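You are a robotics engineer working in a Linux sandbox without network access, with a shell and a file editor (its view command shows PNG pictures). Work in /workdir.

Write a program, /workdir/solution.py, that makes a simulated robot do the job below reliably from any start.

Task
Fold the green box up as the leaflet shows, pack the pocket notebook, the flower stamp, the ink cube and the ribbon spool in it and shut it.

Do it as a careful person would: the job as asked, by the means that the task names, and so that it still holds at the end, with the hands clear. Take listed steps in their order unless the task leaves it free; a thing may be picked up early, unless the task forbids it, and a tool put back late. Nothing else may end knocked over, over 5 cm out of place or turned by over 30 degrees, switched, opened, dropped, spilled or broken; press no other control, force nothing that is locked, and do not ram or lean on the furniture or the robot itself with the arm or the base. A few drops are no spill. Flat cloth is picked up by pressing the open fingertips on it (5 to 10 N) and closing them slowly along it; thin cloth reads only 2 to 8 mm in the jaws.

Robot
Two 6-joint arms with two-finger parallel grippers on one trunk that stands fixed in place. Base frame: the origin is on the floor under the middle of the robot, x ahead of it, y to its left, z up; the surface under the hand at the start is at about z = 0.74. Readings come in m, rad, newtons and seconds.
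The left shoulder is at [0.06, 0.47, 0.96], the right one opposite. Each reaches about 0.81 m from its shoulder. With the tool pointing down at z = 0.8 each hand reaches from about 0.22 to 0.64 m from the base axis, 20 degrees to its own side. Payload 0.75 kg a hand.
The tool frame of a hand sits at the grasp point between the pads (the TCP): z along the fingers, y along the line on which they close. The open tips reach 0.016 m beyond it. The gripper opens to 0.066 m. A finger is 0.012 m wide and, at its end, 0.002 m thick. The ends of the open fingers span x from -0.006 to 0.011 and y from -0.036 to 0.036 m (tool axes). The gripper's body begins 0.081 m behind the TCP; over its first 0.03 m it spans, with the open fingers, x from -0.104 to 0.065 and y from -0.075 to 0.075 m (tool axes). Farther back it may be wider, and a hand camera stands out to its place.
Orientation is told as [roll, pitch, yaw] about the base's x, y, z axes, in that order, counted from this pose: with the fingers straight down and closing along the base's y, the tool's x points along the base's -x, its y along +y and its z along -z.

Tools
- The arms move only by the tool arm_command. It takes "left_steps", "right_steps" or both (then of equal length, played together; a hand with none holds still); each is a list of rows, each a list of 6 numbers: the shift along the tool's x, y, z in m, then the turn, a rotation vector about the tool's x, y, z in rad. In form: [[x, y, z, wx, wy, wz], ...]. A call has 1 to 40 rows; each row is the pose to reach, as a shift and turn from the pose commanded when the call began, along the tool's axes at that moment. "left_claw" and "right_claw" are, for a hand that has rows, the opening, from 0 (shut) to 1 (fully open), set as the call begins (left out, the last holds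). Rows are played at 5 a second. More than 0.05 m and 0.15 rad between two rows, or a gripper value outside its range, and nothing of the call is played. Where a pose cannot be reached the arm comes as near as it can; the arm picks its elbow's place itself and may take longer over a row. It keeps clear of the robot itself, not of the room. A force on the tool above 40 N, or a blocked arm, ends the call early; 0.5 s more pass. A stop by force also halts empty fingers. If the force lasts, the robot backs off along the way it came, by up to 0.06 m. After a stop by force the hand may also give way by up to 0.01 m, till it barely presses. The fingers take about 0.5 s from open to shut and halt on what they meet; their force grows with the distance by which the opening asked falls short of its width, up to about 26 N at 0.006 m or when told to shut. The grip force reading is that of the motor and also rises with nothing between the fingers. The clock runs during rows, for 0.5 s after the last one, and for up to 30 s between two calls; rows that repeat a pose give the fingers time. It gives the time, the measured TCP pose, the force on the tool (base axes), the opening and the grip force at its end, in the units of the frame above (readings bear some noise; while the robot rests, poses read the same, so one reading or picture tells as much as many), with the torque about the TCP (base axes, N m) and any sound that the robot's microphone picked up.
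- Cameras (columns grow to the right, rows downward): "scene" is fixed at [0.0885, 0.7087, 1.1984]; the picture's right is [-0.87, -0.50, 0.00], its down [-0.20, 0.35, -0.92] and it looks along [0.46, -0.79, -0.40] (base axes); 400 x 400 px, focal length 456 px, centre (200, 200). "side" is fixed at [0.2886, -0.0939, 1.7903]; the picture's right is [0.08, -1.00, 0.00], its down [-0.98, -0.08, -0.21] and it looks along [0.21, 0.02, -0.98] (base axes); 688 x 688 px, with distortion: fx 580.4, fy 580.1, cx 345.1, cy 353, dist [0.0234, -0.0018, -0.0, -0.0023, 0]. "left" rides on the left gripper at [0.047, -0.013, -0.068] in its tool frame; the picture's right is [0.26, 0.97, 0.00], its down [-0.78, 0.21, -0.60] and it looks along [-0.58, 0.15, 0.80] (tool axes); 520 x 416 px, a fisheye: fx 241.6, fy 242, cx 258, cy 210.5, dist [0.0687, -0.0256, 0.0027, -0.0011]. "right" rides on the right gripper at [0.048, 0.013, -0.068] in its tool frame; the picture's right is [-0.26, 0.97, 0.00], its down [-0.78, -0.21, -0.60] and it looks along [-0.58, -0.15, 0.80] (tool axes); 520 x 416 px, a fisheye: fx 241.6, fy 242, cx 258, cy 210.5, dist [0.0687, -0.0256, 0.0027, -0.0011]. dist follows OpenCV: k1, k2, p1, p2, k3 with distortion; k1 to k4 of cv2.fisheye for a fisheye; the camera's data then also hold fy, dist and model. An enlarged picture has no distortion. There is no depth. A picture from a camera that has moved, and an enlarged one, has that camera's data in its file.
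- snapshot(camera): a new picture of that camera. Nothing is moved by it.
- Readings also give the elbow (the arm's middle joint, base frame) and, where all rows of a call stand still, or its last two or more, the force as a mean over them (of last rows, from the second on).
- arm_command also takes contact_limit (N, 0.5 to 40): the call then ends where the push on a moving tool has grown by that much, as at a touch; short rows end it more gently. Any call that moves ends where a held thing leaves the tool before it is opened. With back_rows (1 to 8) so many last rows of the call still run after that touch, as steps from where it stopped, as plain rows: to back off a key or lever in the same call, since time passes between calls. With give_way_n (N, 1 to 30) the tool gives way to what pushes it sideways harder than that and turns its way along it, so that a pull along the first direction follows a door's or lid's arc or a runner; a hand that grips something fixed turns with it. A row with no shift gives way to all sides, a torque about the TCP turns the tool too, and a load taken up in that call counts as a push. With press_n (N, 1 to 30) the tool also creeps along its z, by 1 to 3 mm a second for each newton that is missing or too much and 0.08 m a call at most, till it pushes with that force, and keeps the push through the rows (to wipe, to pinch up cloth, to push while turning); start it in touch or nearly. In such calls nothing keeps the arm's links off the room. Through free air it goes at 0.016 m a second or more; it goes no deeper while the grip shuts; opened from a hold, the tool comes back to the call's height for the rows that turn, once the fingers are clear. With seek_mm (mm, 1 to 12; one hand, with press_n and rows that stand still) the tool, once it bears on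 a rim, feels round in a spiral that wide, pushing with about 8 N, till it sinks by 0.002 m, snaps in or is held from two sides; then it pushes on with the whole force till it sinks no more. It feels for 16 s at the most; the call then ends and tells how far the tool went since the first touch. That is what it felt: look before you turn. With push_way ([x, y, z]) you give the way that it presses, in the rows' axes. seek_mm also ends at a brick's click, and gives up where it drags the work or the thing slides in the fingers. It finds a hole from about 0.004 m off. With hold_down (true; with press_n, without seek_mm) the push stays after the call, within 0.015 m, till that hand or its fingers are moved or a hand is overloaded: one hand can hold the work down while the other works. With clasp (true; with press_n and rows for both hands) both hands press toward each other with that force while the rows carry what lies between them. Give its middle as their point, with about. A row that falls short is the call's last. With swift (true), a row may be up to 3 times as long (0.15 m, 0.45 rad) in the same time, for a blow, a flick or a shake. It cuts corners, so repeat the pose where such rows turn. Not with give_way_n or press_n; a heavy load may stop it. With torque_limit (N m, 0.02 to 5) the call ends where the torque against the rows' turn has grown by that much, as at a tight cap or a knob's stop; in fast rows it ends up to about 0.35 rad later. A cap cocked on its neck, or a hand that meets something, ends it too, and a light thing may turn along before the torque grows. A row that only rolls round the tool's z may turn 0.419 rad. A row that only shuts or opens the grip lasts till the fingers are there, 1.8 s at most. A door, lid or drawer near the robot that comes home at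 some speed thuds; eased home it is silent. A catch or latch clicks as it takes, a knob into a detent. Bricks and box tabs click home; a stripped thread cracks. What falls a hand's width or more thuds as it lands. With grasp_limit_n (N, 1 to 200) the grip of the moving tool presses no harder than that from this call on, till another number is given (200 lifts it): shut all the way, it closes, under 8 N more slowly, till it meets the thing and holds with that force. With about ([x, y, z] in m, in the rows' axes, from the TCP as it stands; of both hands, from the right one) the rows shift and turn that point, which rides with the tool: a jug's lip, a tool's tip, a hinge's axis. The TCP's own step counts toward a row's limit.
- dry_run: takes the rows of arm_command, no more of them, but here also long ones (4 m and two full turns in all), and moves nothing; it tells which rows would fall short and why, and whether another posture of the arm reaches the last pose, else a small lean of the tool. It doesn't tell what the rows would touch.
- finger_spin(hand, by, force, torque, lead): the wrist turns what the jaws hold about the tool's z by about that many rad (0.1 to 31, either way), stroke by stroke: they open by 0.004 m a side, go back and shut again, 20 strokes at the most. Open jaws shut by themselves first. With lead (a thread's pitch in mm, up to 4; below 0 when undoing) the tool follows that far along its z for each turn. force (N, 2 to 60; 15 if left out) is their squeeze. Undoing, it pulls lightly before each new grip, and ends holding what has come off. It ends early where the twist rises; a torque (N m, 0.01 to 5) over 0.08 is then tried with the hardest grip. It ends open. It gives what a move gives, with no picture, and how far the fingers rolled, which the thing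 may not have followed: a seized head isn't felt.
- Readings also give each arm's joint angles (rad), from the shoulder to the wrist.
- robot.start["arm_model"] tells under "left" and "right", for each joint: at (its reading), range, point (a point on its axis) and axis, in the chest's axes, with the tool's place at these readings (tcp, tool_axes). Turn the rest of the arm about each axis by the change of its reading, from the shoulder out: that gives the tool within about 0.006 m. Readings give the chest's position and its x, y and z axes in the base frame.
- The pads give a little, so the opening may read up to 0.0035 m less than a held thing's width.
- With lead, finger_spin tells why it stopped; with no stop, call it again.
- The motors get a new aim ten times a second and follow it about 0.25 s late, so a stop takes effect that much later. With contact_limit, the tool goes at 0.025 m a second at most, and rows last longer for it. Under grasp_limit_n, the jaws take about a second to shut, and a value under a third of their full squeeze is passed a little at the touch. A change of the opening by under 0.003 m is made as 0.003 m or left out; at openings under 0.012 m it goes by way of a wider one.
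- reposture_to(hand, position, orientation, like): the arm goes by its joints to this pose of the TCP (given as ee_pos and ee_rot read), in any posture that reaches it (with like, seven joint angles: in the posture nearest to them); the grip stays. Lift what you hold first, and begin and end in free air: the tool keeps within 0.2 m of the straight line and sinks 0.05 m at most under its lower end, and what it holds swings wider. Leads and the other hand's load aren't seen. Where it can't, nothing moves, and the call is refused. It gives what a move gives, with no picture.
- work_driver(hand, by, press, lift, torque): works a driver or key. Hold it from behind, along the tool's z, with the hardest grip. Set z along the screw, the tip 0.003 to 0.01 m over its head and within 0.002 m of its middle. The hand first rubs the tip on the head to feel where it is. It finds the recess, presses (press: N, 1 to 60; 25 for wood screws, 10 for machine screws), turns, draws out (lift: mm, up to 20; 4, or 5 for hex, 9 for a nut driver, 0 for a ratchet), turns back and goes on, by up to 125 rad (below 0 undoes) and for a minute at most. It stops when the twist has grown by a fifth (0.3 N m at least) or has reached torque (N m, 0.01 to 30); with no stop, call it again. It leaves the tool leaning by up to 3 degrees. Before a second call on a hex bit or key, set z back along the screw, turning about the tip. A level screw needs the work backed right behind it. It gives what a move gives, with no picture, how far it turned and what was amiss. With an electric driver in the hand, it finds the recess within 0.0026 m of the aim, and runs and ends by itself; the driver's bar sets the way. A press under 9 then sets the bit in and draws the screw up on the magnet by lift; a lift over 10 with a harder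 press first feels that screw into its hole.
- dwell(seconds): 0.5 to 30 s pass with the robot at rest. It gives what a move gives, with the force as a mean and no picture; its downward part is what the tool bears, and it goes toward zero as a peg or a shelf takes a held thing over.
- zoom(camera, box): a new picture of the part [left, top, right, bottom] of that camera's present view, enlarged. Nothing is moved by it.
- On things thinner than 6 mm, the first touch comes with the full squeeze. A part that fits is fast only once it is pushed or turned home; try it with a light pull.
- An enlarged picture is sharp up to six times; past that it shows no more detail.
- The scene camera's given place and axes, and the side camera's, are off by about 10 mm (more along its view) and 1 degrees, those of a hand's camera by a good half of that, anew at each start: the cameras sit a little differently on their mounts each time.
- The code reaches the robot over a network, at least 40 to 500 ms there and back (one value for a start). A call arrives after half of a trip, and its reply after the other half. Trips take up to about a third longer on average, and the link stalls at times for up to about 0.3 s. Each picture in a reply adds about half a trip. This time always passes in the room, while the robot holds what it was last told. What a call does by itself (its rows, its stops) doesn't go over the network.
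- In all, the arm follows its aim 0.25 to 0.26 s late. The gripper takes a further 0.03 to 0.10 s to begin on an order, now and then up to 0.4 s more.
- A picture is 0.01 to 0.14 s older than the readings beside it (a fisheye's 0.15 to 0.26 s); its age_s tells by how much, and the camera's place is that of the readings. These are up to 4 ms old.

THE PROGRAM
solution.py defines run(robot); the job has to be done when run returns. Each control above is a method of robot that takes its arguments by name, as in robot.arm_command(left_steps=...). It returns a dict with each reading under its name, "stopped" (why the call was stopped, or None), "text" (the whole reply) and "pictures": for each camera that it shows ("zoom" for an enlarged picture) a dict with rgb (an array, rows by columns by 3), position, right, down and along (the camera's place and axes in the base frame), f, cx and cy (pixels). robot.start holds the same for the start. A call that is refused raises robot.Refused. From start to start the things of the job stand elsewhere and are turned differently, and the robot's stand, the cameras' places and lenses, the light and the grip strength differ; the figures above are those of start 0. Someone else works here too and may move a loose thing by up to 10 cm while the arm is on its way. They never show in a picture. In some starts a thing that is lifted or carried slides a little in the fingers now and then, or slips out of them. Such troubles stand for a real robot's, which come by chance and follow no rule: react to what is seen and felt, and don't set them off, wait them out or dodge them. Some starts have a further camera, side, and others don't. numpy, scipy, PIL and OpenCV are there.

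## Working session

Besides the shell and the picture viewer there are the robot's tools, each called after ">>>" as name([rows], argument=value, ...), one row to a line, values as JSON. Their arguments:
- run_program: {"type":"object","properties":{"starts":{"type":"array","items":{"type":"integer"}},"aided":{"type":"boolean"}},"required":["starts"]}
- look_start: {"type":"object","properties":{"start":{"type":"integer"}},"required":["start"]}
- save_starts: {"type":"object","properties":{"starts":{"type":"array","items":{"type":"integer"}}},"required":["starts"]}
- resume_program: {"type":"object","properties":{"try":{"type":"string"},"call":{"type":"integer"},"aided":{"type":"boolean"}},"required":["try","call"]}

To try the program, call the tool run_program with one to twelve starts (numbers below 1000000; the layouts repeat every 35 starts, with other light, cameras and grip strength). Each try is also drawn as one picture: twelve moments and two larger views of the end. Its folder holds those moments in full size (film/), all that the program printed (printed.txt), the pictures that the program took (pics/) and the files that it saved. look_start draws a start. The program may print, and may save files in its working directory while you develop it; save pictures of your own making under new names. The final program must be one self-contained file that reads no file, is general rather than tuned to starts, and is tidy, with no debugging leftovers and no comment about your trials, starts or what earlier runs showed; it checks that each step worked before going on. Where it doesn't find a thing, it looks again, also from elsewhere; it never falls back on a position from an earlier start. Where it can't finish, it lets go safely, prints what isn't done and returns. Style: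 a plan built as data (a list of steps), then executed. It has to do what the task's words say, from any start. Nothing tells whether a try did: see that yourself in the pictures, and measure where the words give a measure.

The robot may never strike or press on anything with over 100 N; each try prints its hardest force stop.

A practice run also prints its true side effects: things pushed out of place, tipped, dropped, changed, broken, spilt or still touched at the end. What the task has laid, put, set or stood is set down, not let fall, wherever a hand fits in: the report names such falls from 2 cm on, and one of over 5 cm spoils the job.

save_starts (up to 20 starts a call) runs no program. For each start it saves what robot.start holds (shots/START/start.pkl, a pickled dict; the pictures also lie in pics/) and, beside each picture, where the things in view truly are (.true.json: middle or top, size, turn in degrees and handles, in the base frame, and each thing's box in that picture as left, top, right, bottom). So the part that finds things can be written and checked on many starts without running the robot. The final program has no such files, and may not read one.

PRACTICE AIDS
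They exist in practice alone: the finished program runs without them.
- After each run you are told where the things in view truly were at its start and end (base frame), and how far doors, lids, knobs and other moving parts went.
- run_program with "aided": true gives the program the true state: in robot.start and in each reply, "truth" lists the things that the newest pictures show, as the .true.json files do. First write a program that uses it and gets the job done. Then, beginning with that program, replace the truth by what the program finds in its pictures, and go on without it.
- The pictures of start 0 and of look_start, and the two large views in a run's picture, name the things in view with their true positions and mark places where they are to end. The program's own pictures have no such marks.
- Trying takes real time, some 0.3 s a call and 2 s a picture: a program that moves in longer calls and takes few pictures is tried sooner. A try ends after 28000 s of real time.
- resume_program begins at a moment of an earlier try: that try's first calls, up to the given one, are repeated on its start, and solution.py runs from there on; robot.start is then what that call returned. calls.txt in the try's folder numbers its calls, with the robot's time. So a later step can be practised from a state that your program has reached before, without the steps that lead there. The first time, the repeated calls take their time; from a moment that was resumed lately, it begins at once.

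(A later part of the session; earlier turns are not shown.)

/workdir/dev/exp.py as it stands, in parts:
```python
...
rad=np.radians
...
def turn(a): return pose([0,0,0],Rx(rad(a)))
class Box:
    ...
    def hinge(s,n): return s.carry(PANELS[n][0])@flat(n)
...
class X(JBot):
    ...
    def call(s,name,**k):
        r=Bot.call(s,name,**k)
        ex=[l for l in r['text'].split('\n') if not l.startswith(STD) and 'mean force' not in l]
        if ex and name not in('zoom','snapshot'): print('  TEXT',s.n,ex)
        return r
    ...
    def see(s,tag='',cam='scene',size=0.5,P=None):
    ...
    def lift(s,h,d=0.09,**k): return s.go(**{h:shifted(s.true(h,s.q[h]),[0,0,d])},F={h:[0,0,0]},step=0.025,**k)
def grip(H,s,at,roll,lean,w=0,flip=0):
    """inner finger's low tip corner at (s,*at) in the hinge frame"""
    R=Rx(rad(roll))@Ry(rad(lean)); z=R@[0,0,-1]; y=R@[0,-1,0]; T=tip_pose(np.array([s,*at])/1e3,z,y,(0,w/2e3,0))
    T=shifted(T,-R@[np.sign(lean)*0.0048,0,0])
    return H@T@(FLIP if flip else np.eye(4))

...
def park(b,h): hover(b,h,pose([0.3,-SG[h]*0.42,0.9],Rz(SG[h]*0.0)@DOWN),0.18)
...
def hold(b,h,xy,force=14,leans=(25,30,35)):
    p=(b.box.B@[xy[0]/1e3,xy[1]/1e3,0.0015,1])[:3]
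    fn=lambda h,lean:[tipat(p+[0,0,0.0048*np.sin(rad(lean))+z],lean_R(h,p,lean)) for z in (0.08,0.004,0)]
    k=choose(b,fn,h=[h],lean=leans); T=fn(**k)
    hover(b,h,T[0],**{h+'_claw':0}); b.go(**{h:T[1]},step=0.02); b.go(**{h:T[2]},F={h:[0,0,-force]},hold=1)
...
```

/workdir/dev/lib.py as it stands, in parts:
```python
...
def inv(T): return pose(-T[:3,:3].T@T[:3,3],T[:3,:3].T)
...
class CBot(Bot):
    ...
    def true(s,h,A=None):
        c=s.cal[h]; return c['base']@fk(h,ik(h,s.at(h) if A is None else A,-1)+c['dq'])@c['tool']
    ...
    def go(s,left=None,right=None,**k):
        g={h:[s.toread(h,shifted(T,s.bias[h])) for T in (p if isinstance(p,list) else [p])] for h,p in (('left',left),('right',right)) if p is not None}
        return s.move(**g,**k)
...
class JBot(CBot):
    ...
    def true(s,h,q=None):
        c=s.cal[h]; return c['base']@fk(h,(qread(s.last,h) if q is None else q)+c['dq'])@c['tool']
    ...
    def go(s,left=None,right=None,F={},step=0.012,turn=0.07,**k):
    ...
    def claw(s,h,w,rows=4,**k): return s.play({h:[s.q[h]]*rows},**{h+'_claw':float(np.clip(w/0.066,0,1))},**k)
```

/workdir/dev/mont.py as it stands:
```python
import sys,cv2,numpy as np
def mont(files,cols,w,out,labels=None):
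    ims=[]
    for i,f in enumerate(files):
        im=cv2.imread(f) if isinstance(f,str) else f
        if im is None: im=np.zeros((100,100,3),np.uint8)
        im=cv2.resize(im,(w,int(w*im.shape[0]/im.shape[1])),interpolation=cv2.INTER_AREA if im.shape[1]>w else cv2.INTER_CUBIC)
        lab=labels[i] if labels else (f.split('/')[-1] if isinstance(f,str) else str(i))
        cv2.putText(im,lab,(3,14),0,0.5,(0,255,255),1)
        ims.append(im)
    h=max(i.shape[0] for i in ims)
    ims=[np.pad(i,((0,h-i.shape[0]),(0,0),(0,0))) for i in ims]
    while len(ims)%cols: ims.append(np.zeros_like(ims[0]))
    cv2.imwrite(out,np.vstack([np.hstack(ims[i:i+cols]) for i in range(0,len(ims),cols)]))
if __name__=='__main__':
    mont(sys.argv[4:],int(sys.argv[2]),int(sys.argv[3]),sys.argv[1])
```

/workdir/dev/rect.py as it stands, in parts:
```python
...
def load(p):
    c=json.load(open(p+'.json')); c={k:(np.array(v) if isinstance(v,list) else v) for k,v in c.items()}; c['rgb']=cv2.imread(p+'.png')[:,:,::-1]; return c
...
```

```bash
cd /workdir; for r in 003 004 005; do ls runs/${r}_start0/pics | head -20; done; cat dev/vis.py dev/fing.py
```

```text
000_left.json
000_left.png
000_right.json
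000_right.png
000_scene.json
000_scene.png
000_side.json
000_side.png
001_zoom.json
001_zoom.png
002_zoom.json
002_zoom.png
003_zoom.json
003_zoom.png
004_zoom.json
004_zoom.png
005_zoom.json
005_zoom.png
006_zoom.json
006_zoom.png
000_left.json
000_left.png
000_right.json
000_right.png
000_scene.json
000_scene.png
000_side.json
000_side.png
002_zoom.json
002_zoom.png
003_zoom.json
003_zoom.png
004_zoom.json
004_zoom.png
005_left.json
005_left.png
008_zoom.json
008_zoom.png
009_zoom.json
009_zoom.png
000_left.json
000_left.png
000_right.json
000_right.png
000_scene.json
000_scene.png
000_side.json
000_side.png
002_side.json
002_side.png
003_scene.json
003_scene.png
005_left.json
005_left.png
008_left.json
008_left.png
010_left.json
010_left.png
013_left.json
013_left.png
import numpy as np, cv2
from lib import *
from scipy.ndimage import map_coordinates
HALF=[(0,-180),(30,-180),(32,-182.8),(63,-182.8),(65,-180),(80.7,-180),(83.5,-135.2),(83.5,-128.6),(88,-128.6),(88,-90),(86.5,-81.6),(86.5,-78.3),(89.8,-78.3),(89.8,-137.8),(121.3,-137.8),(131.8,-118),(131.8,-78.3),(133.5,-78.3),(133.5,78.3),(131.8,78.3),(131.8,113),(121.3,132.5),(89.8,132.5),(89.8,78.3),(86.5,78.3),(86.5,128.6),(82.1,128.6),(82.1,135),(89.5,136.7),(97.3,141.5),(105.4,150.2),(113.5,163),(121.3,178),(121.3,260),(82.6,275.3),(82.6,281.7),(77,281.7),(65.7,320.5),(0,320.5)]
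OUT=np.array(HALF[1:-1]+[(-x,y) for x,y in HALF[-2:0:-1]])/1e3
def cam_pose(c): return pose(c['position'],Rot.from_matrix(np.stack([c['right'],c['down'],c['along']],1)).as_matrix())
def project(c,P,T=None):
    T=cam_pose(c) if T is None else T
    d=(P-T[:3,3])@T[:3,:3]; m=c.get('model'); k=c.get('dist')
    if m=='fisheye':
        r=np.hypot(d[...,0],d[...,1])+1e-12; t=np.minimum(np.arctan2(r,d[...,2]),1.5); t2=t*t
        s=t*(1+t2*(k[0]+t2*(k[1]+t2*(k[2]+t2*k[3]))))/r; x,y=d[...,0]*s,d[...,1]*s
    else:
        z=np.maximum(d[...,2],1e-3); x,y=d[...,0]/z,d[...,1]/z
        if k is not None:
            r2=np.minimum(x*x+y*y,2); g=1+r2*(k[0]+r2*(k[1]+r2*k[4]))
            x,y=x*g+2*k[2]*x*y+k[3]*(r2+2*x*x),y*g+k[2]*(r2+2*y*y)+2*k[3]*x*y
    return np.stack([c['cx']+c['f']*x-.5,c['cy']+c.get('fy',c['f'])*y-.5],-1)
def edge_points(poly,step=0.005,minlen=0.008):
    P=[];N=[]
    for a,b in zip(poly,np.roll(poly,-1,0)):
        L=np.linalg.norm(b-a)
        if L<minlen: continue
        n=max(1,int((L-0.004)/step)); t=(b-a)/L
        for s in (np.arange(n)+.5)/n*(L-0.004)+0.002: P.append(a+s*t); N.append([t[1],-t[0]])
    return np.array(P),np.array(N)
EP,EN=edge_points(OUT)
keep=~((np.abs(np.abs(EP[:,0])-0.088)<0.003)&(np.abs(EP[:,1])<0.129)); EP,EN=EP[keep],EN[keep]
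EP=np.c_[EP,np.full(len(EP),0.0)]; EN=np.c_[EN,np.zeros(len(EN))]
def feats(c):
    if 'green' not in c:
        im=c['rgb'].astype(np.float32); s=im.sum(-1)
        bright=s>np.percentile(s,60); k=np.median(im[...,1][bright]/(im[...,0][bright]+1))
        k=np.clip(k,0.8,1.2)
        g=im[...,1]-k*im[...,0]; c['green']=cv2.GaussianBlur(g,(0,0),0.6); c['lum']=cv2.GaussianBlur(s/3,(0,0),0.6)
        c['mask']=cv2.GaussianBlur(g/(s/3+20),(0,0),1.0)>0.2
    return c
def samp(im,uv): return map_coordinates(im,[uv[...,1],uv[...,0]],order=1,mode='nearest')
def measure(c,T,P,N,rng):
    feats(c); uv=project(c,P,T); tan=project(c,P+1e-3*np.cross([0,0,1],N),T)-uv; n=np.stack([tan[:,1],-tan[:,0]],1); n/=np.linalg.norm(n,axis=1,keepdims=True)+1e-12
    n*=np.sign(((project(c,P+1e-3*N,T)-uv)*n).sum(1))[:,None]
    s=np.arange(-rng-4,rng+4.01,0.5); q=uv[:,None]+s[None,:,None]*n[:,None]
    g=samp(c['green'],q); l=samp(c['lum'],q); m=samp(c['mask'].astype(np.float32),q)
    k=6; ins,out=g[:,:-2*k-4],g[:,2*k+4:]; mid=s[k+2:-k-2]
    H,W=c['green'].shape
    valid=(m[:,2:-2*k-2]>0.9)&(m[:,2*k+2:-2]<0.1)&(l[:,2*k+4:]>1.15*l[:,:-2*k-4])
    drop=g[:,k:-k-4]-g[:,k+4:-k]
    score=np.where(valid,drop*(1-0.5*np.abs(mid)/rng),-1); j=score.argmax(1); i=np.arange(len(P)); ok=score[i,j]>3
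    w=g[i[:,None],j[:,None]+np.arange(2*k+5)]; hi,lo=w[:,1:4].mean(1),w[:,-4:-1].mean(1)
    frac=np.clip((w[:,4:-4]-lo[:,None])/(hi-lo+1e-6)[:,None],-.2,1.2)
    off=mid[j]+(frac.sum(1)-frac.shape[1]/2)*0.5
    tgt=uv+off[:,None]*n; ok&=(tgt[:,0]>4)&(tgt[:,0]<W-5)&(tgt[:,1]>4)&(tgt[:,1]<H-5)
    return ok,tgt,n
def nudge(T,x): return T@pose(x[:3],rv(x[3:]))
def fit_cam(c,B,T=None,ranges=(30,30,20,12,6,3,3)):
    T=cam_pose(c) if T is None else T; P=EP@B[:3,:3].T+B[:3,3]; N=EN@B[:3,:3].T
    for rng in ranges:
        ok,tgt,n=measure(c,T,P,N,rng); x=np.zeros(6)
        f=lambda x:((project(c,P[ok],nudge(T,x))-tgt[ok])*n[ok]).sum(1)
        for it in range(5):
            r=f(x); J=np.stack([(f(x+1e-5*e)-r)/1e-5 for e in np.eye(6)],1); sg=max(rng/4/(1+it*.5),0.5); w=1/(1+(r/sg)**2)
            Hs=J.T@(J*w[:,None]); x-=np.linalg.solve(Hs+np.diag([1/0.01**2]*3+[1/0.05**2]*3)*sg**2*(rng>5),J.T@(w*r))
        T=nudge(T,x); r=f(x)
    inl=np.abs(r)<1
    return T,dict(n=int(inl.sum()),tot=int(ok.sum()),rms=float(np.sqrt((r[inl]**2).mean())),H=Hs,P=P[ok][inl],tgt=tgt[ok][inl],nrm=n[ok][inl],idx=np.nonzero(ok)[0][inl],r=r[inl])
def draw(c,T,B,scale=1):
    im=np.ascontiguousarray(c['rgb'][:,:,::-1]); im=cv2.resize(im,None,fx=scale,fy=scale,interpolation=cv2.INTER_CUBIC)
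    for u,v in (project(c,EP@B[:3,:3].T+B[:3,3],T)+.5)*scale-.5:
        if abs(u)<5e3 and abs(v)<5e3: cv2.circle(im,(int(round(u)),int(round(v))),1,(0,0,255),-1)
    return im
def true_box(ts):
    d={t['name']:t for t in ts}; ref={'green box':(0,0),'green box lid':(0,205.3),'green box lid flap':(0,300.9),'green box inner wall':(0,-158.6),'green box wall top':(0,-132),'green box front wall':(0,-105.2),'green box back wall':(0,105.2),'green box left side':(-110.1,0),'green box right side':(110.1,0),'green box left front ear':(-110,-107.4),'green box right front ear':(110,-107.4),'green box left back ear':(-110,104.6),'green box right back ear':(110,104.6),'green box left lid wing':(-100,208.4),'green box right lid wing':(100,208.4)}
    A=np.array([ref[k] for k in ref if k in d])/1e3; Bp=np.array([d[k]['centre'][:2] for k in ref if k in d])
    a=A-A.mean(0); b=Bp-Bp.mean(0); yaw=np.arctan2((a[:,0]*b[:,1]-a[:,1]*b[:,0]).sum(),(a*b).sum())
    return pose([*(Bp.mean(0)-Rz(yaw)[:2,:2]@A.mean(0)),0.7429],Rz(yaw))
import sys; sys.path.insert(0,'/workdir/dev')
from vis import *
from scipy.optimize import least_squares
# x0,x1,t,a,b,c,d,gap
FP=np.array([-0.00125,0.00832,0.00268,0.34985,0.09504,0.21472,0.39806,0.0])
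def finger_points(fp,w):
    x0,x1,t,a,b,c,d,gap=fp; P=[];D=[]; zt=0.016
    for s in (-1,1):
        y=w/2+gap
        for u in np.linspace(.25,.75,5): P.append([x0+u*(x1-x0),s*y,zt]); D.append([s,0,0])
        for L in np.linspace(.002,.05,16): P.append([x0-a*L,s*(y+b*L),zt-L]); D.append([s*a,-b,s])
        for L in np.linspace(.002,.03,12): P.append([x1+c*L,s*(y+t+d*L),zt-L]); D.append([s*c,d,-s])
    return np.array(P),np.array(D,float)
def fmeasure(c,M,fp,w,rng):
    P,D=finger_points(fp,w); uv=project(c,P,M); tan=project(c,P+1e-4*D,M)-uv; n=np.stack([-tan[:,1],tan[:,0]],1); n/=np.linalg.norm(n,axis=1,keepdims=True)
    mid=project(c,P,M).reshape(2,-1,2).mean(1).repeat(len(P)//2,0); n*=np.sign(((uv-mid)*n).sum(1))[:,None]
    if 'G' not in c: c['G']=cv2.GaussianBlur(c['rgb'][...,1].astype(np.float32),(0,0),0.7)
    s=np.arange(-rng-4,rng+4.01,0.5); g=samp(c['G'],uv[:,None]+s[None,:,None]*n[:,None]); k=6; mid=s[k+2:-k-2]
    ins,out=g[:,2:-2*k-2],g[:,2*k+2:-2]
    score=np.where((ins<60)&(out>1.4*ins+8),(g[:,k+4:-k]-g[:,k:-k-4])/(out+10),-1); j=score.argmax(1); i=np.arange(len(P)); ok=score[i,j]>0.1
    wv=g[i[:,None],j[:,None]+np.arange(2*k+5)]; hi,lo=wv[:,1:4].mean(1),wv[:,-4:-1].mean(1)
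    frac=np.clip((wv[:,4:-4]-lo[:,None])/(hi-lo+1e-6)[:,None],-.2,1.2)
    return ok,uv+(mid[j]+(frac.sum(1)-frac.shape[1]/2)*0.5)[:,None]*n,n
SIG=np.array([.0035]*3+[.008]*3)
def fit_mount(c,M0,fp,w):
    x=np.zeros(6); P,_=finger_points(fp,w)
    for rng in (30,25,15,8,4,3):
        ok,tgt,n=fmeasure(c,nudge(M0,x),fp,w,rng); sg=max(rng/5,0.5)
        s=least_squares(lambda x:np.r_[((project(c,P[ok],nudge(M0,x))-tgt[ok])*n[ok]).sum(1)/sg,x/SIG*0.7],x,loss='cauchy',x_scale=SIG); x=s.x
    return x,ok,tgt,n,s.fun[:-6]*sg
if __name__=='__main__':
    V=[]
    for s in range(35):
        st=pickle.load(open(f'shots/{s}/start.pkl','rb'))
        for h in HANDS:
            c=st['pictures'][h]; V.append(dict(c=c,M=inv(read_pose(st,h))@cam_pose(c),w=st[h+'_width'],h=h))
    print(V[0]['M'],V[2]['M'],V[1]['M'],V[0]['c']['f'],V[2]['c']['f'],V[2]['c']['dist'])
    fp=FP.copy()
    for rnd in range(3):
        for v in V: v['x'],v['ok'],v['tgt'],v['n'],v['r']=fit_mount(v['c'],v['M'],fp,v['w'])
        print('inliers',[int((np.abs(v['r'])<0.7).sum()) for v in V])
        G=[v for v in V if (np.abs(v['r'])<1.0).sum()>45]
        for it in range(6):
            H=np.diag(1/np.array([.01]*3+[.3]*4+[.0002])**2); g=H@(fp-FP); 
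            for v in G:
                f=lambda z:((project(v['c'],finger_points(z[:8],v['w'])[0][v['ok']],nudge(v['M'],z[8:]))-v['tgt'][v['ok']])*v['n'][v['ok']]).sum(1)/0.3
                z=np.r_[fp,v['x']]; r=f(z); J=np.stack([(f(z+1e-6*e)-r)/1e-6 for e in np.eye(14)],1); w=1/(1+(r/2)**2)
                A=J.T@(J*w[:,None]); b=J.T@(w*r); A[8:,8:]+=np.diag(1/SIG**2); b[8:]+=v['x']/SIG**2
                K=np.linalg.inv(A[8:,8:]); H+=A[:8,:8]-A[:8,8:]@K@A[8:,:8]; g+=b[:8]-A[:8,8:]@K@b[8:]; v['s']=(K,A,b); v['r']=r*.3
            d=-np.linalg.solve(H,g); fp=fp+d
            for v in G: K,A,b=v['s']; v['x']=v['x']-K@(b[8:]+A[8:,:8]@d)
        X=np.array([v['x'] for v in G]); r=np.concatenate([v['r'] for v in G])
        print(len(G),np.array2string(fp,precision=5,separator=','),'med res',np.median(np.abs(r)),'mean',X.mean(0),'sd',X.std(0))
    print(V[0]['x'],V[1]['x'])
    ims=[]
    for v in V[:12]:
        im=np.ascontiguousarray(v['c']['rgb'][:,:,::-1])
        for u,w in project(v['c'],finger_points(fp,v['w'])[0],nudge(v['M'],v['x'])): cv2.circle(im,(int(round(u)),int(round(w))),1,(0,0,255),-1)
        ims.append(im)
    from mont import mont; mont(ims,4,480,'dev/m.png')
```

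```bash
cd /workdir; python3 dev/mont.py dev/m.png 3 500 runs/003_start0/pics/00[1-6]_zoom.png; cat dev/cal2.py dev/cal3.py dev/cal4.py; python3 -c "
import pickle,numpy as np
np.set_printoptions(precision=4,suppress=True)
c=pickle.load(open('dev/cal0.pkl','rb'))
for h in ('left','right'): print(h,{k:v for k,v in c[h].items()})
"
```

```text
import sys; sys.path.insert(0,'/workdir/dev')
from vis import *
from scipy.optimize import least_squares
def chain(h,q):
    g=SG[h]; Z=Rz(g*q[0]); F=Z@Ry(q[1]+q[2]); G=F@Rz(g*q[3]); R=G@Ry(q[4])@Rz(g*q[5])
    E=SH[h]+L1*(Z@Ry(q[1]+A1))[:,2]; W=E+L2*F[:,2]
    ax=np.array([[0,0,g],Z[:,1],Z[:,1],g*F[:,2],G[:,1],g*R[:,2]]); pt=np.array([SH[h],SH[h],E,W,W,W])
    return ax,pt,E,W,R
def grav(h,q):
    ax,pt,E,W,R=chain(h,q)
    ms=[(0.79,SH[h]+0.68*(E-SH[h]),1),(0.32,E+0.35*(W-E),2),(0.41,E+0.85*(W-E),3),(0.12,W+0.046*R[:,2],4),(0.6,W+0.10*R[:,2]-0.025*R[:,0],5)]
    return np.array([sum(np.cross(p-pt[j],[0,0,-9.81*m])@ax[j] for m,p,k in ms if k>=j) for j in range(6)])
if __name__=='__main__':
  B,res=pickle.load(open(sys.argv[1]+'/fit.pkl','rb'))
  for h in HANDS:
    D=[d for d in res if d['h']==h]
    for d in D: d['g']=grav(h,d['q'])
    def model(x,d,mode):
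        dq=x[:6].copy()
        if 'g' in mode: dq+=x[12:18]*d['g']
        if 'b' in mode: dq+=x[18:24]*np.tanh(d['g']/0.03)
        if 's' in mode: dq+=x[24:30]*(d['q']-np.mean([e['q'] for e in D],0))
        T=fk(h,d['q']+dq)@inv(fk(h,d['q']))@d['A']
        if 'B' in mode: T=pose(SH[h]+x[30:33],rv(x[33:36]))@pose(-SH[h],np.eye(3))@T
        return nudge(T@d['M'],x[6:12])
    for mode in ('','g','gb','gbs','gbB','gbsB'):
        def f(x):
            o=[]
            for d in D:
                E=inv(d['T'])@model(x,d,mode); o+=[*E[:3,3]*1e3,*log(E[:3,:3])*200]
            return np.r_[o,x*3]
        s=least_squares(f,np.zeros(36)); r=s.fun[:-36].reshape(-1,6)
        print(h,mode,'rms',np.round(r.std(0),2)); 
        if mode in('','gb','gbsB'): print('   off',np.round(np.degrees(s.x[:6]),2),'mount',np.round(s.x[6:9]*1e3,1),np.round(np.degrees(s.x[9:12]),2),'g',np.round(np.degrees(s.x[12:18]),2),'b',np.round(np.degrees(s.x[18:24]),2),'s',s.x[24:30],'B',s.x[30:36])
        if mode=='gb': xs=s.x
    for d in D:
        T=d['T']@inv(nudge(d['M'],xs[6:12])); q=ik(h,T,-1); q0=ik(h,d['A'],-1)
        if q is not None: print(np.round(np.degrees(q-q0),2),np.round(d['g'],2),np.round(d['q'],2))
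import sys; sys.path.insert(0,'/workdir/dev')
from cal2 import *
B,res=pickle.load(open(sys.argv[1]+'/fit.pkl','rb'))
def fkx(h,q,dl):
    g=SG[h]; Z=Rz(g*q[0]); F=Z@Ry(q[1]+q[2]); R=F@Rz(g*q[3])@Ry(q[4])@Rz(g*q[5])
    return pose(SH[h]+(L1+dl[0])*(Z@Ry(q[1]+A1))[:,2]+(L2+dl[1])*F[:,2]+L3*R[:,2],R)
for h in HANDS:
    D=[d for d in res if d['h']==h]
    for d in D: d['g']=grav(h,d['q']); d['q']=ik(h,d['A'],-1)
    gm=np.mean([d['g'] for d in D],0)
    def model(x,d,mode):
        dq=x[:6].copy()
        if 'g' in mode: dq+=x[12:18]*(d['g']-gm*[1,1,1,0,0,0])
        if 'b' in mode: dq[3:]+=x[21:24]*np.tanh(d['g'][3:]/0.03)
        T=fkx(h,d['q']+dq,x[24:26]*('L' in mode))
        T=pose(SH[h]+x[30:33]*('P' in mode),rv(x[33:36]*[1,1,0]*('R' in mode)))@pose(-SH[h],np.eye(3))@T
        return nudge(T@d['M'],x[6:12])
    for mode in ('P','R','L','PR','PL','PRL','PRg','PRb','PRLgb'):
        def f(x):
            o=[]
            for d in D:
                E=inv(d['T'])@model(x,d,mode); i=d['info']; y=np.r_[E[:3,3],log(E[:3,:3])]
                o+=list(np.linalg.cholesky(i['H']/i['n']).T@y)
            return np.r_[o,x*1]
        s=least_squares(f,np.zeros(36)); r=s.fun[:-36].reshape(-1,6)
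        print(h,mode,'px rms',np.round(np.sqrt((r**2).sum(1).mean()),3),end=' ') 
        print('off',np.round(np.degrees(s.x[:6]),2),'mount',np.round(s.x[6:9]*1e3,1),np.round(np.degrees(s.x[9:12]),2),'g',np.round(np.degrees(s.x[12:18]),2),'b',np.round(np.degrees(s.x[21:24]),2),'L',s.x[24:26],'B',s.x[30:35])
import sys; sys.path.insert(0,'/workdir/dev')
from fing import *
run=sys.argv[1]
B,res=pickle.load(open(run+'/fit.pkl','rb')); st,data=pickle.load(open(run+'/cal.pkl','rb')); out={'B':B}
for h in HANDS:
    D=[d for d in res if d['h']==h]; M0=pose(np.mean([d['M'][:3,3] for d in D],0),Rot.from_matrix([d['M'][:3,:3] for d in D]).mean().as_matrix())
    xs=np.array([fit_mount(r['pictures'][h],M0,FP,0.066)[0] for k,r in data if k==h][:8]); print(xs.std(0)); M=nudge(M0,np.median(xs,0))
    print(h,M0.round(5),np.std([d['M'][:3,3] for d in D],0))
    def f(x):
        o=[]
        for d in D:
            T=pose(SH[h]+x[6:9],rv([*x[9:11],0]))@pose(-SH[h],np.eye(3))@fk(h,ik(h,d['A'],-1)+x[:6])@pose(x[11:14],np.eye(3))@M
            E=inv(d['T'])@T; o+=list(np.linalg.cholesky(d['info']['H']/d['info']['n']).T@np.r_[E[:3,3],log(E[:3,:3])])
        return np.r_[o,x]
    s=least_squares(f,np.zeros(14)); x=s.x; print(h,np.sqrt((s.fun[:-14]**2).sum()/len(D)),np.degrees(x[:6]),x[6:])
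    out[h]=dict(dq=x[:6],base=pose(SH[h]+x[6:9],rv([*x[9:11],0]))@pose(-SH[h],np.eye(3)),tool=pose(x[11:14],np.eye(3)),M=M)
pickle.dump(out,open('dev/cal0.pkl','wb'))
left {'dq': array([ 0.0218, -0.0169, -0.    , -0.0719,  0.0529, -0.0392]), 'base': array([[ 0.9999,  0.0001,  0.0132, -0.003 ],
       [ 0.0001,  0.9999, -0.0134,  0.0088],
       [-0.0132,  0.0134,  0.9998, -0.006 ],
       [ 0.    ,  0.    ,  0.    ,  1.    ]]), 'tool': array([[ 1.    ,  0.    ,  0.    ,  0.0002],
       [ 0.    ,  1.    ,  0.    , -0.0004],
       [ 0.    ,  0.    ,  1.    , -0.0006],
       [ 0.    ,  0.    ,  0.    ,  1.    ]]), 'M': array([[ 0.2633, -0.7753, -0.5741,  0.0419],
       [ 0.9647,  0.2123,  0.1558, -0.0096],
       [ 0.0011, -0.5949,  0.8038, -0.0644],
       [ 0.    ,  0.    ,  0.    ,  1.    ]])}
right {'dq': array([ 0.01  ,  0.006 , -0.0019, -0.032 , -0.0201, -0.0615]), 'base': array([[ 1.    ,  0.    , -0.0068,  0.0016],
       [ 0.    ,  1.    ,  0.0038, -0.0016],
       [ 0.0068, -0.0038,  1.    , -0.0024],
       [ 0.    ,  0.    ,  0.    ,  1.    ]]), 'tool': array([[ 1.    ,  0.    ,  0.    ,  0.0001],
       [ 0.    ,  1.    ,  0.    , -0.0002],
       [ 0.    ,  0.    ,  1.    ,  0.0001],
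       [ 0.    ,  0.    ,  0.    ,  1.    ]]), 'M': array([[-0.2636, -0.7754, -0.5739,  0.0441],
       [ 0.9646, -0.2112, -0.1577,  0.0139],
       [ 0.001 , -0.5952,  0.8036, -0.0691],
       [ 0.    ,  0.    ,  0.    ,  1.    ]])}
```

View /workdir/dev/m.png

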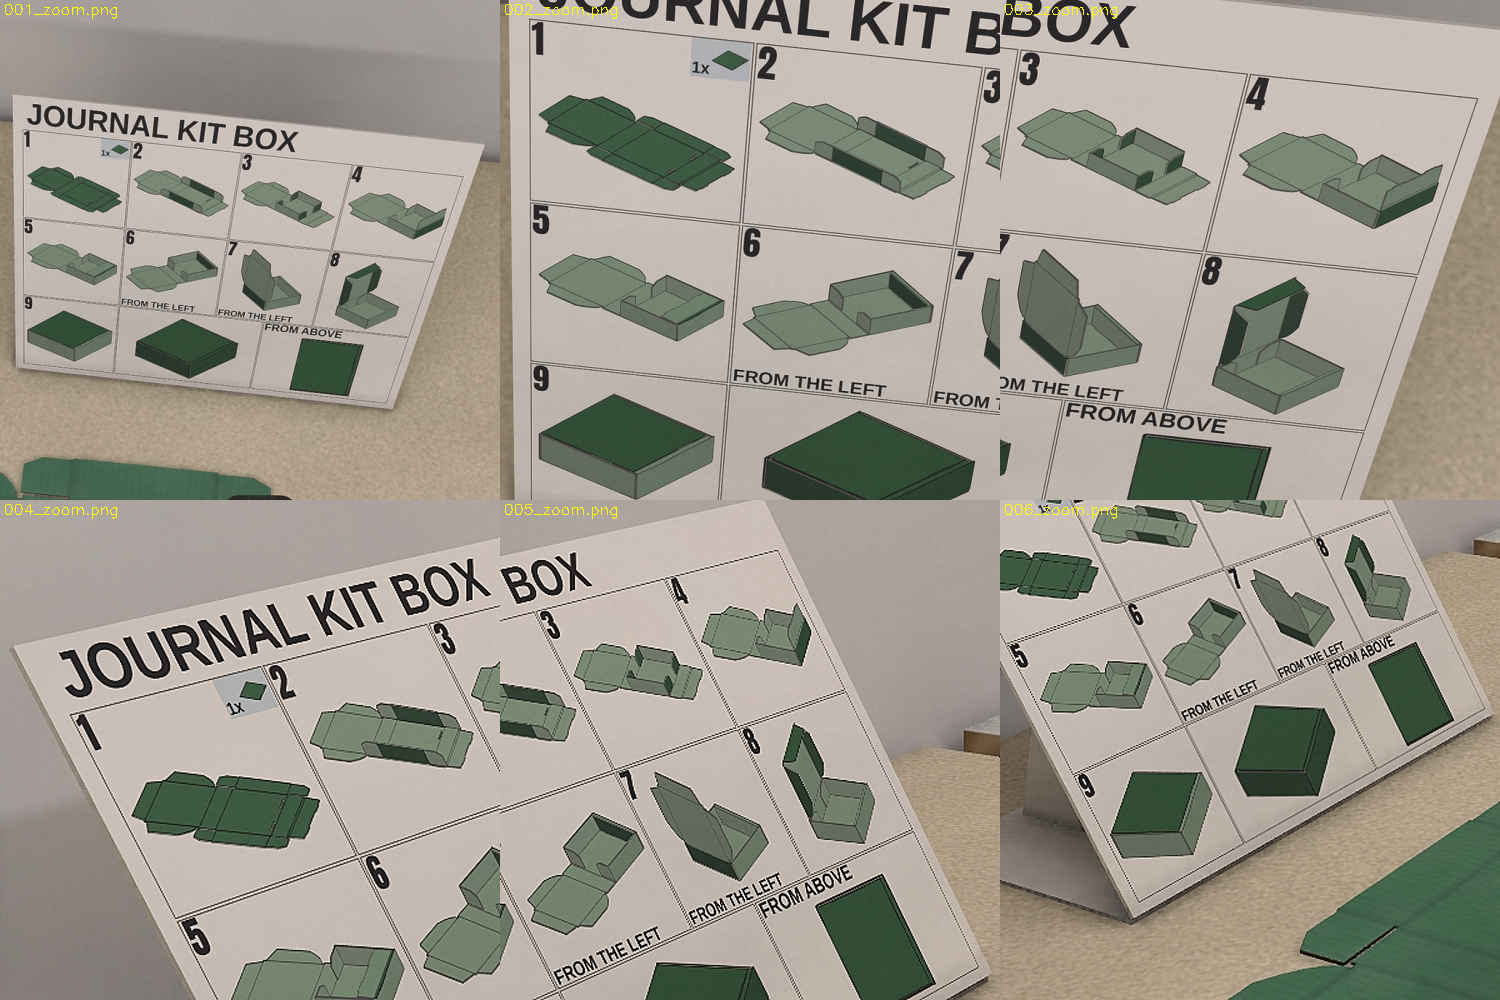

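>>> run_program(starts=[0], aided=true)

```text
start 0: the program crashed; ended at 105 s after 50 calls; force stops 0; side effects: none; picture: runs/026_start0/film.png
truly, at the start (base frame, m): green box middle [0.487, -0.109, 0.741], turned -1.0 degrees; pocket notebook middle [0.627, 0.297, 0.748], turned -35.0 degrees; green box inside top [0.487, -0.107, 0.743], turned -1.0 degrees; flower stamp middle [0.43, 0.277, 0.75], turned 10.0 degrees; ink cube middle [0.37, -0.438, 0.75], turned -88.0 degrees; ribbon spool middle [0.558, -0.429, 0.749], turned -169.0 degrees; green box left front ear middle [0.376, -0.215, 0.741], turned to -0.0 degrees (shut 90.0, open 0.0); green box left side middle [0.377, -0.108, 0.741], turned to 0.0 degrees (shut 90.0, open 0.0); green box front wall middle [0.486, -0.214, 0.741], turned to -0.0 degrees (shut 90.0, open 0.0); green box wall top middle [0.486, -0.241, 0.741], turned to -0.0 degrees (shut 90.0, open 0.0); green box inner wall middle [0.485, -0.268, 0.741], turned to 0.0 degrees (shut 90.0, open 0.0); green box left lid wing middle [0.39, 0.101, 0.741], turned to 0.0 degrees (shut 90.0, open 0.0); green box left back ear middle [0.379, -0.003, 0.741], turned to 0.0 degrees (shut 90.0, open 0.0); green box back wall middle [0.489, -0.004, 0.741], turned to -0.0 degrees (shut 90.0, open 0.0); green box right front ear middle [0.596, -0.218, 0.741], turned to -0.0 degrees (shut 90.0, open 0.0); green box lid middle [0.49, 0.096, 0.741], turned to 0.0 degrees (shut 90.0, open 0.0)
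truly, at the end (base frame, m): green box middle [0.493, -0.113, 0.742], turned -5.0 degrees; pocket notebook middle [0.627, 0.297, 0.748], turned -35.0 degrees; green box inside top [0.493, -0.112, 0.743], turned -5.0 degrees; flower stamp middle [0.43, 0.277, 0.75], turned 10.0 degrees; ink cube middle [0.37, -0.438, 0.75], turned -88.0 degrees; ribbon spool middle [0.558, -0.429, 0.749], turned -169.0 degrees; green box left front ear middle [0.374, -0.211, 0.746], turned to -0.0 degrees (shut 90.0, open 0.0); green box inner wall middle [0.479, -0.271, 0.746], turned to 9.7 degrees (shut 90.0, open 0.0); green box wall top middle [0.481, -0.245, 0.742], turned to 0.5 degrees (shut 90.0, open 0.0); green box front wall middle [0.484, -0.218, 0.742], turned to 0.0 degrees (shut 90.0, open 0.0); green box lid flap middle [0.519, 0.186, 0.742], turned to 0.3 degrees (shut 90.0, open 0.0); green box left side middle [0.383, -0.104, 0.746], turned to 11.1 degrees (shut 90.0, open 0.0); green box left lid wing middle [0.411, 0.103, 0.746], turned to 14.3 degrees (shut 90.0, open 0.0); green box right front ear middle [0.593, -0.23, 0.742], turned to 0.3 degrees (shut 90.0, open 0.0); green box lid middle [0.51, 0.091, 0.741], turned to 0.0 degrees (shut 90.0, open 0.0)
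truly, parts that move: green box left front ear turns from 90 (shut) to 0 (open) degrees: -0 at the start, -0 to -0 on the way, -0 at the end; green box left side turns from 90 (shut) to 0 (open) degrees: 0 at the start, 0 to 37.6 on the way, 11.1 at the end; green box front wall turns from 90 (shut) to 0 (open) degrees: -0 at the start, -0.3 to 0.3 on the way, 0 at the end; green box wall top turns from 90 (shut) to 0 (open) degrees: -0 at the start, -0 to 9.1 on the way, 0.5 at the end; green box inner wall turns from 90 (shut) to 0 (open) degrees: 0 at the start, -0.1 to 32 on the way, 9.7 at the end; green box left lid wing turns from 90 (shut) to 0 (open) degrees: 0 at the start, 0 to 38.3 on the way, 14.3 at the end; green box left back ear turns from 90 (shut) to 0 (open) degrees: 0 at the start, 0 to 0.2 on the way, 0.2 at the end; green box back wall turns from 90 (shut) to 0 (open) degrees: -0 at the start, -0.1 to 0.7 on the way, -0 at the end
Traceback (most recent call last):
  File "solution.py", line 16, in run
    hover(b,h,P(-2,w)); b.go(**{h:P(-2,w,7),h+'_claw':w/66},F={h:[0,0,0]}); b.settle(h)
    ~~~~~^^^^^^^^^^^^^
  File "/workdir/dev/exp.py", line 82, in hover
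    b.fly(**{h:shifted(T,[0,0,0.74+up+0.02-T[2,3]])},**k)
    ~~~~~^^^^^^^^^^^^^^^^^^^^^^^^^^^^^^^^^^^^^^^^^^^^^^^^
  File "/workdir/dev/lib.py", line 175, in fly
    g={h:s.joints(h,T) for h,T in (('left',left),('right',right)) if T is not None}
         ~~~~~~~~^^^^^
  File "/workdir/dev/lib.py", line 149, in joints
    assert q is not None,('unreachable',h,T)
           ^^^^^^^^^^^^^
AssertionError: ('unreachable', 'left', array([[-0.0842, -0.9958, -0.0348,  0.6141],
       [-0.9964,  0.0842,  0.0029,  0.1157],
       [ 0.    ,  0.0349, -0.9994,  0.86  ],
       [ 0.    ,  0.    ,  0.    ,  1.    ]]))
```

>>> run_program(starts=[0], aided=true)

```text
start 0: the program ran to its end; ended at 162 s after 78 calls; force stops 1, the hardest at 40 N; side effects: none; picture: runs/027_start0/film.png
truly, at the start (base frame, m): green box middle [0.487, -0.109, 0.741], turned -1.0 degrees; pocket notebook middle [0.627, 0.297, 0.748], turned -35.0 degrees; green box inside top [0.487, -0.107, 0.743], turned -1.0 degrees; flower stamp middle [0.43, 0.277, 0.75], turned 10.0 degrees; ink cube middle [0.37, -0.438, 0.75], turned -88.0 degrees; ribbon spool middle [0.558, -0.429, 0.749], turned -169.0 degrees; green box left front ear middle [0.376, -0.215, 0.741], turned to -0.0 degrees (shut 90.0, open 0.0); green box left side middle [0.377, -0.108, 0.741], turned to 0.0 degrees (shut 90.0, open 0.0); green box front wall middle [0.486, -0.214, 0.741], turned to -0.0 degrees (shut 90.0, open 0.0); green box wall top middle [0.486, -0.241, 0.741], turned to -0.0 degrees (shut 90.0, open 0.0); green box inner wall middle [0.485, -0.268, 0.741], turned to 0.0 degrees (shut 90.0, open 0.0); green box left lid wing middle [0.39, 0.101, 0.741], turned to 0.0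 degrees (shut 90.0, open 0.0); green box left back ear middle [0.379, -0.003, 0.741], turned to 0.0 degrees (shut 90.0, open 0.0); green box back wall middle [0.489, -0.004, 0.741], turned to -0.0 degrees (shut 90.0, open 0.0); green box right front ear middle [0.596, -0.218, 0.741], turned to -0.0 degrees (shut 90.0, open 0.0); green box lid middle [0.49, 0.096, 0.741], turned to 0.0 degrees (shut 90.0, open 0.0)
truly, at the end (base frame, m): green box middle [0.466, -0.111, 0.742], turned 1.0 degrees; pocket notebook middle [0.627, 0.297, 0.748], turned -35.0 degrees; green box inside top [0.466, -0.109, 0.743], turned 1.0 degrees; flower stamp middle [0.43, 0.277, 0.75], turned 10.0 degrees; ink cube middle [0.37, -0.438, 0.75], turned -88.0 degrees; ribbon spool middle [0.558, -0.429, 0.749], turned -169.0 degrees; green box left front ear middle [0.359, -0.221, 0.746], turned to 0.0 degrees (shut 90.0, open 0.0); green box inner wall middle [0.47, -0.269, 0.747], turned to 13.9 degrees (shut 90.0, open 0.0); green box wall top middle [0.469, -0.243, 0.742], turned to 0.4 degrees (shut 90.0, open 0.0); green box front wall middle [0.469, -0.216, 0.742], turned to 0.0 degrees (shut 90.0, open 0.0); green box lid flap middle [0.458, 0.19, 0.745], turned to 10.5 degrees (shut 90.0, open 0.0); green box left side middle [0.356, -0.114, 0.746], turned to 12.0 degrees (shut 90.0, open 0.0); green box left lid wing middle [0.361, 0.095, 0.746], turned to 14.4 degrees (shut 90.0, open 0.0); green box right front ear middle [0.579, -0.215, 0.742], turned to 0.9 degrees (shut 90.0, open 0.0); green box lid middle [0.461, 0.094, 0.741], turned to 0.0 degrees (shut 90.0, open 0.0)
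truly, parts that move: green box left front ear turns from 90 (shut) to 0 (open) degrees: -0 at the start, -0 to 0.1 on the way, 0 at the end; green box left side turns from 90 (shut) to 0 (open) degrees: 0 at the start, 0 to 36.6 on the way, 12 at the end; green box front wall turns from 90 (shut) to 0 (open) degrees: -0 at the start, -0.2 to 0.7 on the way, 0 at the end; green box wall top turns from 90 (shut) to 0 (open) degrees: -0 at the start, -0.1 to 1.4 on the way, 0.4 at the end; green box inner wall turns from 90 (shut) to 0 (open) degrees: 0 at the start, 0 to 37.7 on the way, 13.9 at the end; green box left lid wing turns from 90 (shut) to 0 (open) degrees: 0 at the start, 0 to 38.9 on the way, 14.4 at the end; green box left back ear turns from 90 (shut) to 0 (open) degrees: 0 at the start, 0 to 0.3 on the way, 0.2 at the end; green box back wall turns from 90 (shut) to 0 (open) degrees: -0 at the start, -0.1 to 0.2 on the way, -0 at the end
16 18 1
inner wall lean 10 tq -1.07 w-L 5.6 -7.6 -7.8 g 14.8 15.0 rest 14.0
left side lean -20 tq -0.66 w-L 4.6 -5.4 -7.0 g 14.0 14.9 rest 12.0
right side lean 30 tq -0.49 w-L -2.2 -9.4 -47.0 g 14.3 20.1 rest 0.0
left lid wing lean 20 tq -0.39 w-L 4.0 -2.2 -3.2 g 14.4 15.3 rest 14.4
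right lid wing lean -30 tq -0.52 w-L -39.2 -39.2 -39.2 g 20.5 19.5 rest 0.0
lid flap lean -10 tq -0.43 w-L 4.4 -2.0 -3.8 g 15.0 15.2 rest 10.5
```

>>> run_program(starts=[0], aided=true)

```text
start 0: the program crashed; ended at 63 s after 31 calls; force stops 0; side effects: none; picture: runs/028_start0/film.png
truly, at the start (base frame, m): green box middle [0.487, -0.109, 0.741], turned -1.0 degrees; pocket notebook middle [0.627, 0.297, 0.748], turned -35.0 degrees; green box inside top [0.487, -0.107, 0.743], turned -1.0 degrees; flower stamp middle [0.43, 0.277, 0.75], turned 10.0 degrees; ink cube middle [0.37, -0.438, 0.75], turned -88.0 degrees; ribbon spool middle [0.558, -0.429, 0.749], turned -169.0 degrees; green box left front ear middle [0.376, -0.215, 0.741], turned to -0.0 degrees (shut 90.0, open 0.0); green box left side middle [0.377, -0.108, 0.741], turned to 0.0 degrees (shut 90.0, open 0.0); green box front wall middle [0.486, -0.214, 0.741], turned to -0.0 degrees (shut 90.0, open 0.0); green box wall top middle [0.486, -0.241, 0.741], turned to -0.0 degrees (shut 90.0, open 0.0); green box inner wall middle [0.485, -0.268, 0.741], turned to 0.0 degrees (shut 90.0, open 0.0); green box left lid wing middle [0.39, 0.101, 0.741], turned to 0.0 degrees (shut 90.0, open 0.0); green box left back ear middle [0.379, -0.003, 0.741], turned to 0.0 degrees (shut 90.0, open 0.0); green box back wall middle [0.489, -0.004, 0.741], turned to -0.0 degrees (shut 90.0, open 0.0); green box right front ear middle [0.596, -0.218, 0.741], turned to -0.0 degrees (shut 90.0, open 0.0); green box lid middle [0.49, 0.096, 0.741], turned to 0.0 degrees (shut 90.0, open 0.0)
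truly, at the end (base frame, m): green box middle [0.499, -0.101, 0.741], turned 0.0 degrees; pocket notebook middle [0.627, 0.297, 0.748], turned -35.0 degrees; green box inside top [0.499, -0.099, 0.743], turned 0.0 degrees; flower stamp middle [0.43, 0.277, 0.75], turned 10.0 degrees; ink cube middle [0.37, -0.438, 0.75], turned -88.0 degrees; ribbon spool middle [0.558, -0.429, 0.749], turned -169.0 degrees; green box right front ear middle [0.609, -0.208, 0.742], turned to 0.1 degrees (shut 90.0, open 0.0); green box right side middle [0.609, -0.101, 0.742], turned to 0.0 degrees (shut 90.0, open 0.0); green box front wall middle [0.499, -0.206, 0.742], turned to 0.1 degrees (shut 90.0, open 0.0); green box wall top middle [0.499, -0.233, 0.742], turned to 0.2 degrees (shut 90.0, open 0.0); green box inner wall middle [0.499, -0.259, 0.747], turned to 13.0 degrees (shut 90.0, open 0.0); leaflet middle [0.811, -0.17, 0.873], turned -92.0 degrees; green box right back ear middle [0.609, 0.004, 0.742], turned to 0.2 degrees (shut 90.0, open 0.0); green box back wall middle [0.499, 0.004, 0.741], turned to 0.0 degrees (shut 90.0, open 0.0); green box left front ear middle [0.389, -0.209, 0.742], turned to 0.3 degrees (shut 90.0, open 0.0); green box left side middle [0.389, -0.102, 0.742], turned to 0.0 degrees (shut 90.0, open 0.0)
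truly, parts that move: green box left front ear turns from 90 (shut) to 0 (open) degrees: -0 at the start, -0 to 0.3 on the way, 0.3 at the end; green box left side turns from 90 (shut) to 0 (open) degrees: 0 at the start, 0 to 0.3 on the way, 0 at the end; green box front wall turns from 90 (shut) to 0 (open) degrees: -0 at the start, -0.2 to 0.2 on the way, 0.1 at the end; green box wall top turns from 90 (shut) to 0 (open) degrees: -0 at the start, -0 to 2.2 on the way, 0.2 at the end; green box inner wall turns from 90 (shut) to 0 (open) degrees: 0 at the start, 0 to 36 on the way, 13 at the end; green box left lid wing turns from 90 (shut) to 0 (open) degrees: 0 at the start, 0 to 0.1 on the way, 0.1 at the end; green box left back ear turns from 90 (shut) to 0 (open) degrees: 0 at the start, 0 to 0.7 on the way, 0.7 at the end; green box back wall turns from 90 (shut) to 0 (open) degrees: -0 at the start, -0 to 0.1 on the way, 0 at the end
Traceback (most recent call last):
  File "solution.py", line 16, in run
    hover(b,h,P(-2,w)); b.go(**{h:P(-2,w,7),h+'_claw':w/66},F={h:[0,0,0]}); b.settle(h)
                        ~~~~^^^^^^^^^^^^^^^^^^^^^^^^^^^^^^^^^^^^^^^^^^^^^^
  File "/workdir/dev/lib.py", line 171, in go
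    for h in goals: Q[h]+=[s.joints(h,blend(prev[h],nx[h],(j+1)/n)) for j in range(n)]
                           ~~~~~~~~^^^^^^^^^^^^^^^^^^^^^^^^^^^^^^^^
  File "/workdir/dev/lib.py", line 151, in joints
    assert (q>LO).all() and (q<HI).all(),('limits',h,q)
           ^^^^^^^^^^^^^^^^^^^^^^^^^^^^^
AssertionError: ('limits', 'right', array([0.3486, 1.2387, 0.5172, 0.5645, 1.2835, 1.8676]))
```

```bash
cd /workdir; tail -12 runs/023_start0/printed.txt | cut -c1-260; ls runs/023_start0; tail -5 runs/023_start0/calls.txt | cut -c1-200; python3 - <<'E'
import sys; sys.path.insert(0,'dev')
from exp import *
S=pickle.load(open('runs/023_start0/states.pkl','rb')); k=max(S); s=S[k]; print(k,s['box'].B,s['box'].a,s['cmd'])
E
```

```text
   choose -0.03 {'h': 'left', 'lean': 42, 'spin': 0}
   [132] right back ear [0.437, -0.082, 0.741] -7.4 tilt 0 {'rbe': 137.4, 'rs': 66.9, 'lfe': 81.8, 'rfe': 82.0, 'ls': 76.8, 'lbe': 83.2}
   [136] free [0.437, -0.082, 0.741] -7.4 tilt 0 {'lfe': 81.7, 'rfe': 82.0, 'rbe': 82.3, 'ls': 76.8, 'rs': 66.9, 'lbe': 83.2}
   [143]  [0.435, -0.084, 0.742] -7.6 tilt 0 {'lfe': 81.7, 'rfe': 82.0, 'ls': 76.8, 'rs': 66.9}
   choose 0.3 {'h': 'right', 's': -10, 'lean': 0, 'flip': 1}
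   [153] inner wall w 46.4 7.6 [0.44, -0.081, 0.742] -7.3 tilt 0 {'lfe': 81.5, 'rfe': 81.7, 'rs': 66.9, 'ls': 76.7, 'lbe': 82.9, 'rbe': 81.9}
   [159] inner wall w 46.0 42.4 [0.442, -0.078, 0.742] -7.1 tilt 0 {'iw': 11.6, 'rfe': 81.7, 'lfe': 81.5, 'rs': 66.9, 'ls': 76.7, 'rbe': 81.9, 'lbe': 82.9}
   [162] clamp w 0.002 [0.444, -0.081, 0.742] -7.7 tilt 0 {'iw': 72.7, 'wt': 12.0, 'fw': 3.8, 'rfe': 81.2, 'lfe': 81.0, 'rs': 66.9, 'ls': 76.6, 'rbe': 81.4, 'lbe': 82.4}
calls.txt
film
film.png
pics
printed.txt
solution.py
states.pkl
158 328.1 s arm_command
159 328.2 s zoom
160 330.8 s arm_command
161 333.4 s arm_command
162 333.5 s zoom
162 [[ 0.9909  0.1348  0.      0.4441]
 [-0.1348  0.9909  0.     -0.081 ]
 [ 0.      0.      1.      0.7414]
 [ 0.      0.      0.      1.    ]] {'left side': 76.6, 'right side': 66.9, 'left front ear': 81.0, 'right front ear': 81.2, 'left back ear': 82.4, 'right back ear': 81.4, 'front wall': 3.8, 'wall top': 12.0, 'inner wall': 72.7, 'back wall': -0.0, 'lid': 0.0, 'left lid wing': 0.4, 'right lid wing': 0.0, 'lid flap': 0.0} {'left': array([[-0.9946, -0.0923,  0.0481,  0.2992],
       [-0.096 ,  0.9921, -0.081 ,  0.416 ],
       [-0.0402, -0.0852, -0.9956,  0.9428],
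       [ 0.    ,  0.    ,  0.    ,  1.    ]]), 'right': array([[ 0.9763, -0.2154, -0.0213,  0.4356],
       [-0.2149, -0.9764,  0.0235, -0.214 ],
       [-0.0258, -0.0184, -0.9995,  0.8044],
       [ 0.    ,  0.    ,  0.    ,  1.    ]])}
```

```bash
cd /workdir; cat >> dev/exp.py <<'E'
def posed(box,**a):
    c=copy.deepcopy(box); c.a.update({k.replace('_',' '):v for k,v in a.items()}); return c
def jaws(H,s,B,roll,w,lean=0,flip=0):
    """outer finger's inner tip edge at B=(u,n) of the hinge frame"""
    r=rad(roll); return grip(H,s,(B[0]-w*np.cos(r),B[1]-w*np.sin(r)),roll,lean,w,flip)
E
cat > solution.py <<'E'
import sys
sys.path.insert(0,'/workdir/dev')
from exp import *
def run(robot):
    b=X(robot,resume=(23,162)); h='right'; s,lean,flip=-10,0,1
    G=inv(b.box.hinge('inner wall')@turn(b.box.a['inner wall']))@b.true(h,b.q[h]); print(G)
    def P(fw,wt,iw):
        c=posed(b.box,front_wall=fw,wall_top=wt,inner_wall=iw); return c.hinge('inner wall')@turn(iw)@G
    a0=np.array([3.8,12,72.7]); a1=np.array([8,55,77.])
    b.go(right=[P(*(a0+(a1-a0)*t)) for t in np.linspace(0,1,6)[1:]]); b.see('bent'); b.call('dwell',seconds=10); b.see()
    a2=np.array([42,42,56.])
    b.go(right=[P(*(a1+(a2-a1)*t)) for t in np.linspace(0,1,6)[1:]]); b.see('raised'); b.call('dwell',seconds=10); b.see()
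    a3=np.array([25,30,50.])
    b.go(right=[P(*(a2+(a3-a2)*t)) for t in np.linspace(0,1,4)[1:]]); b.claw(h,0.03); b.lift(h,0.06); b.see('free',cam=['side','scene'])
    park(b,h); b.see()
    hold(b,'left',(0,40)); b.see('held')
E
```

```text
(no output)
```

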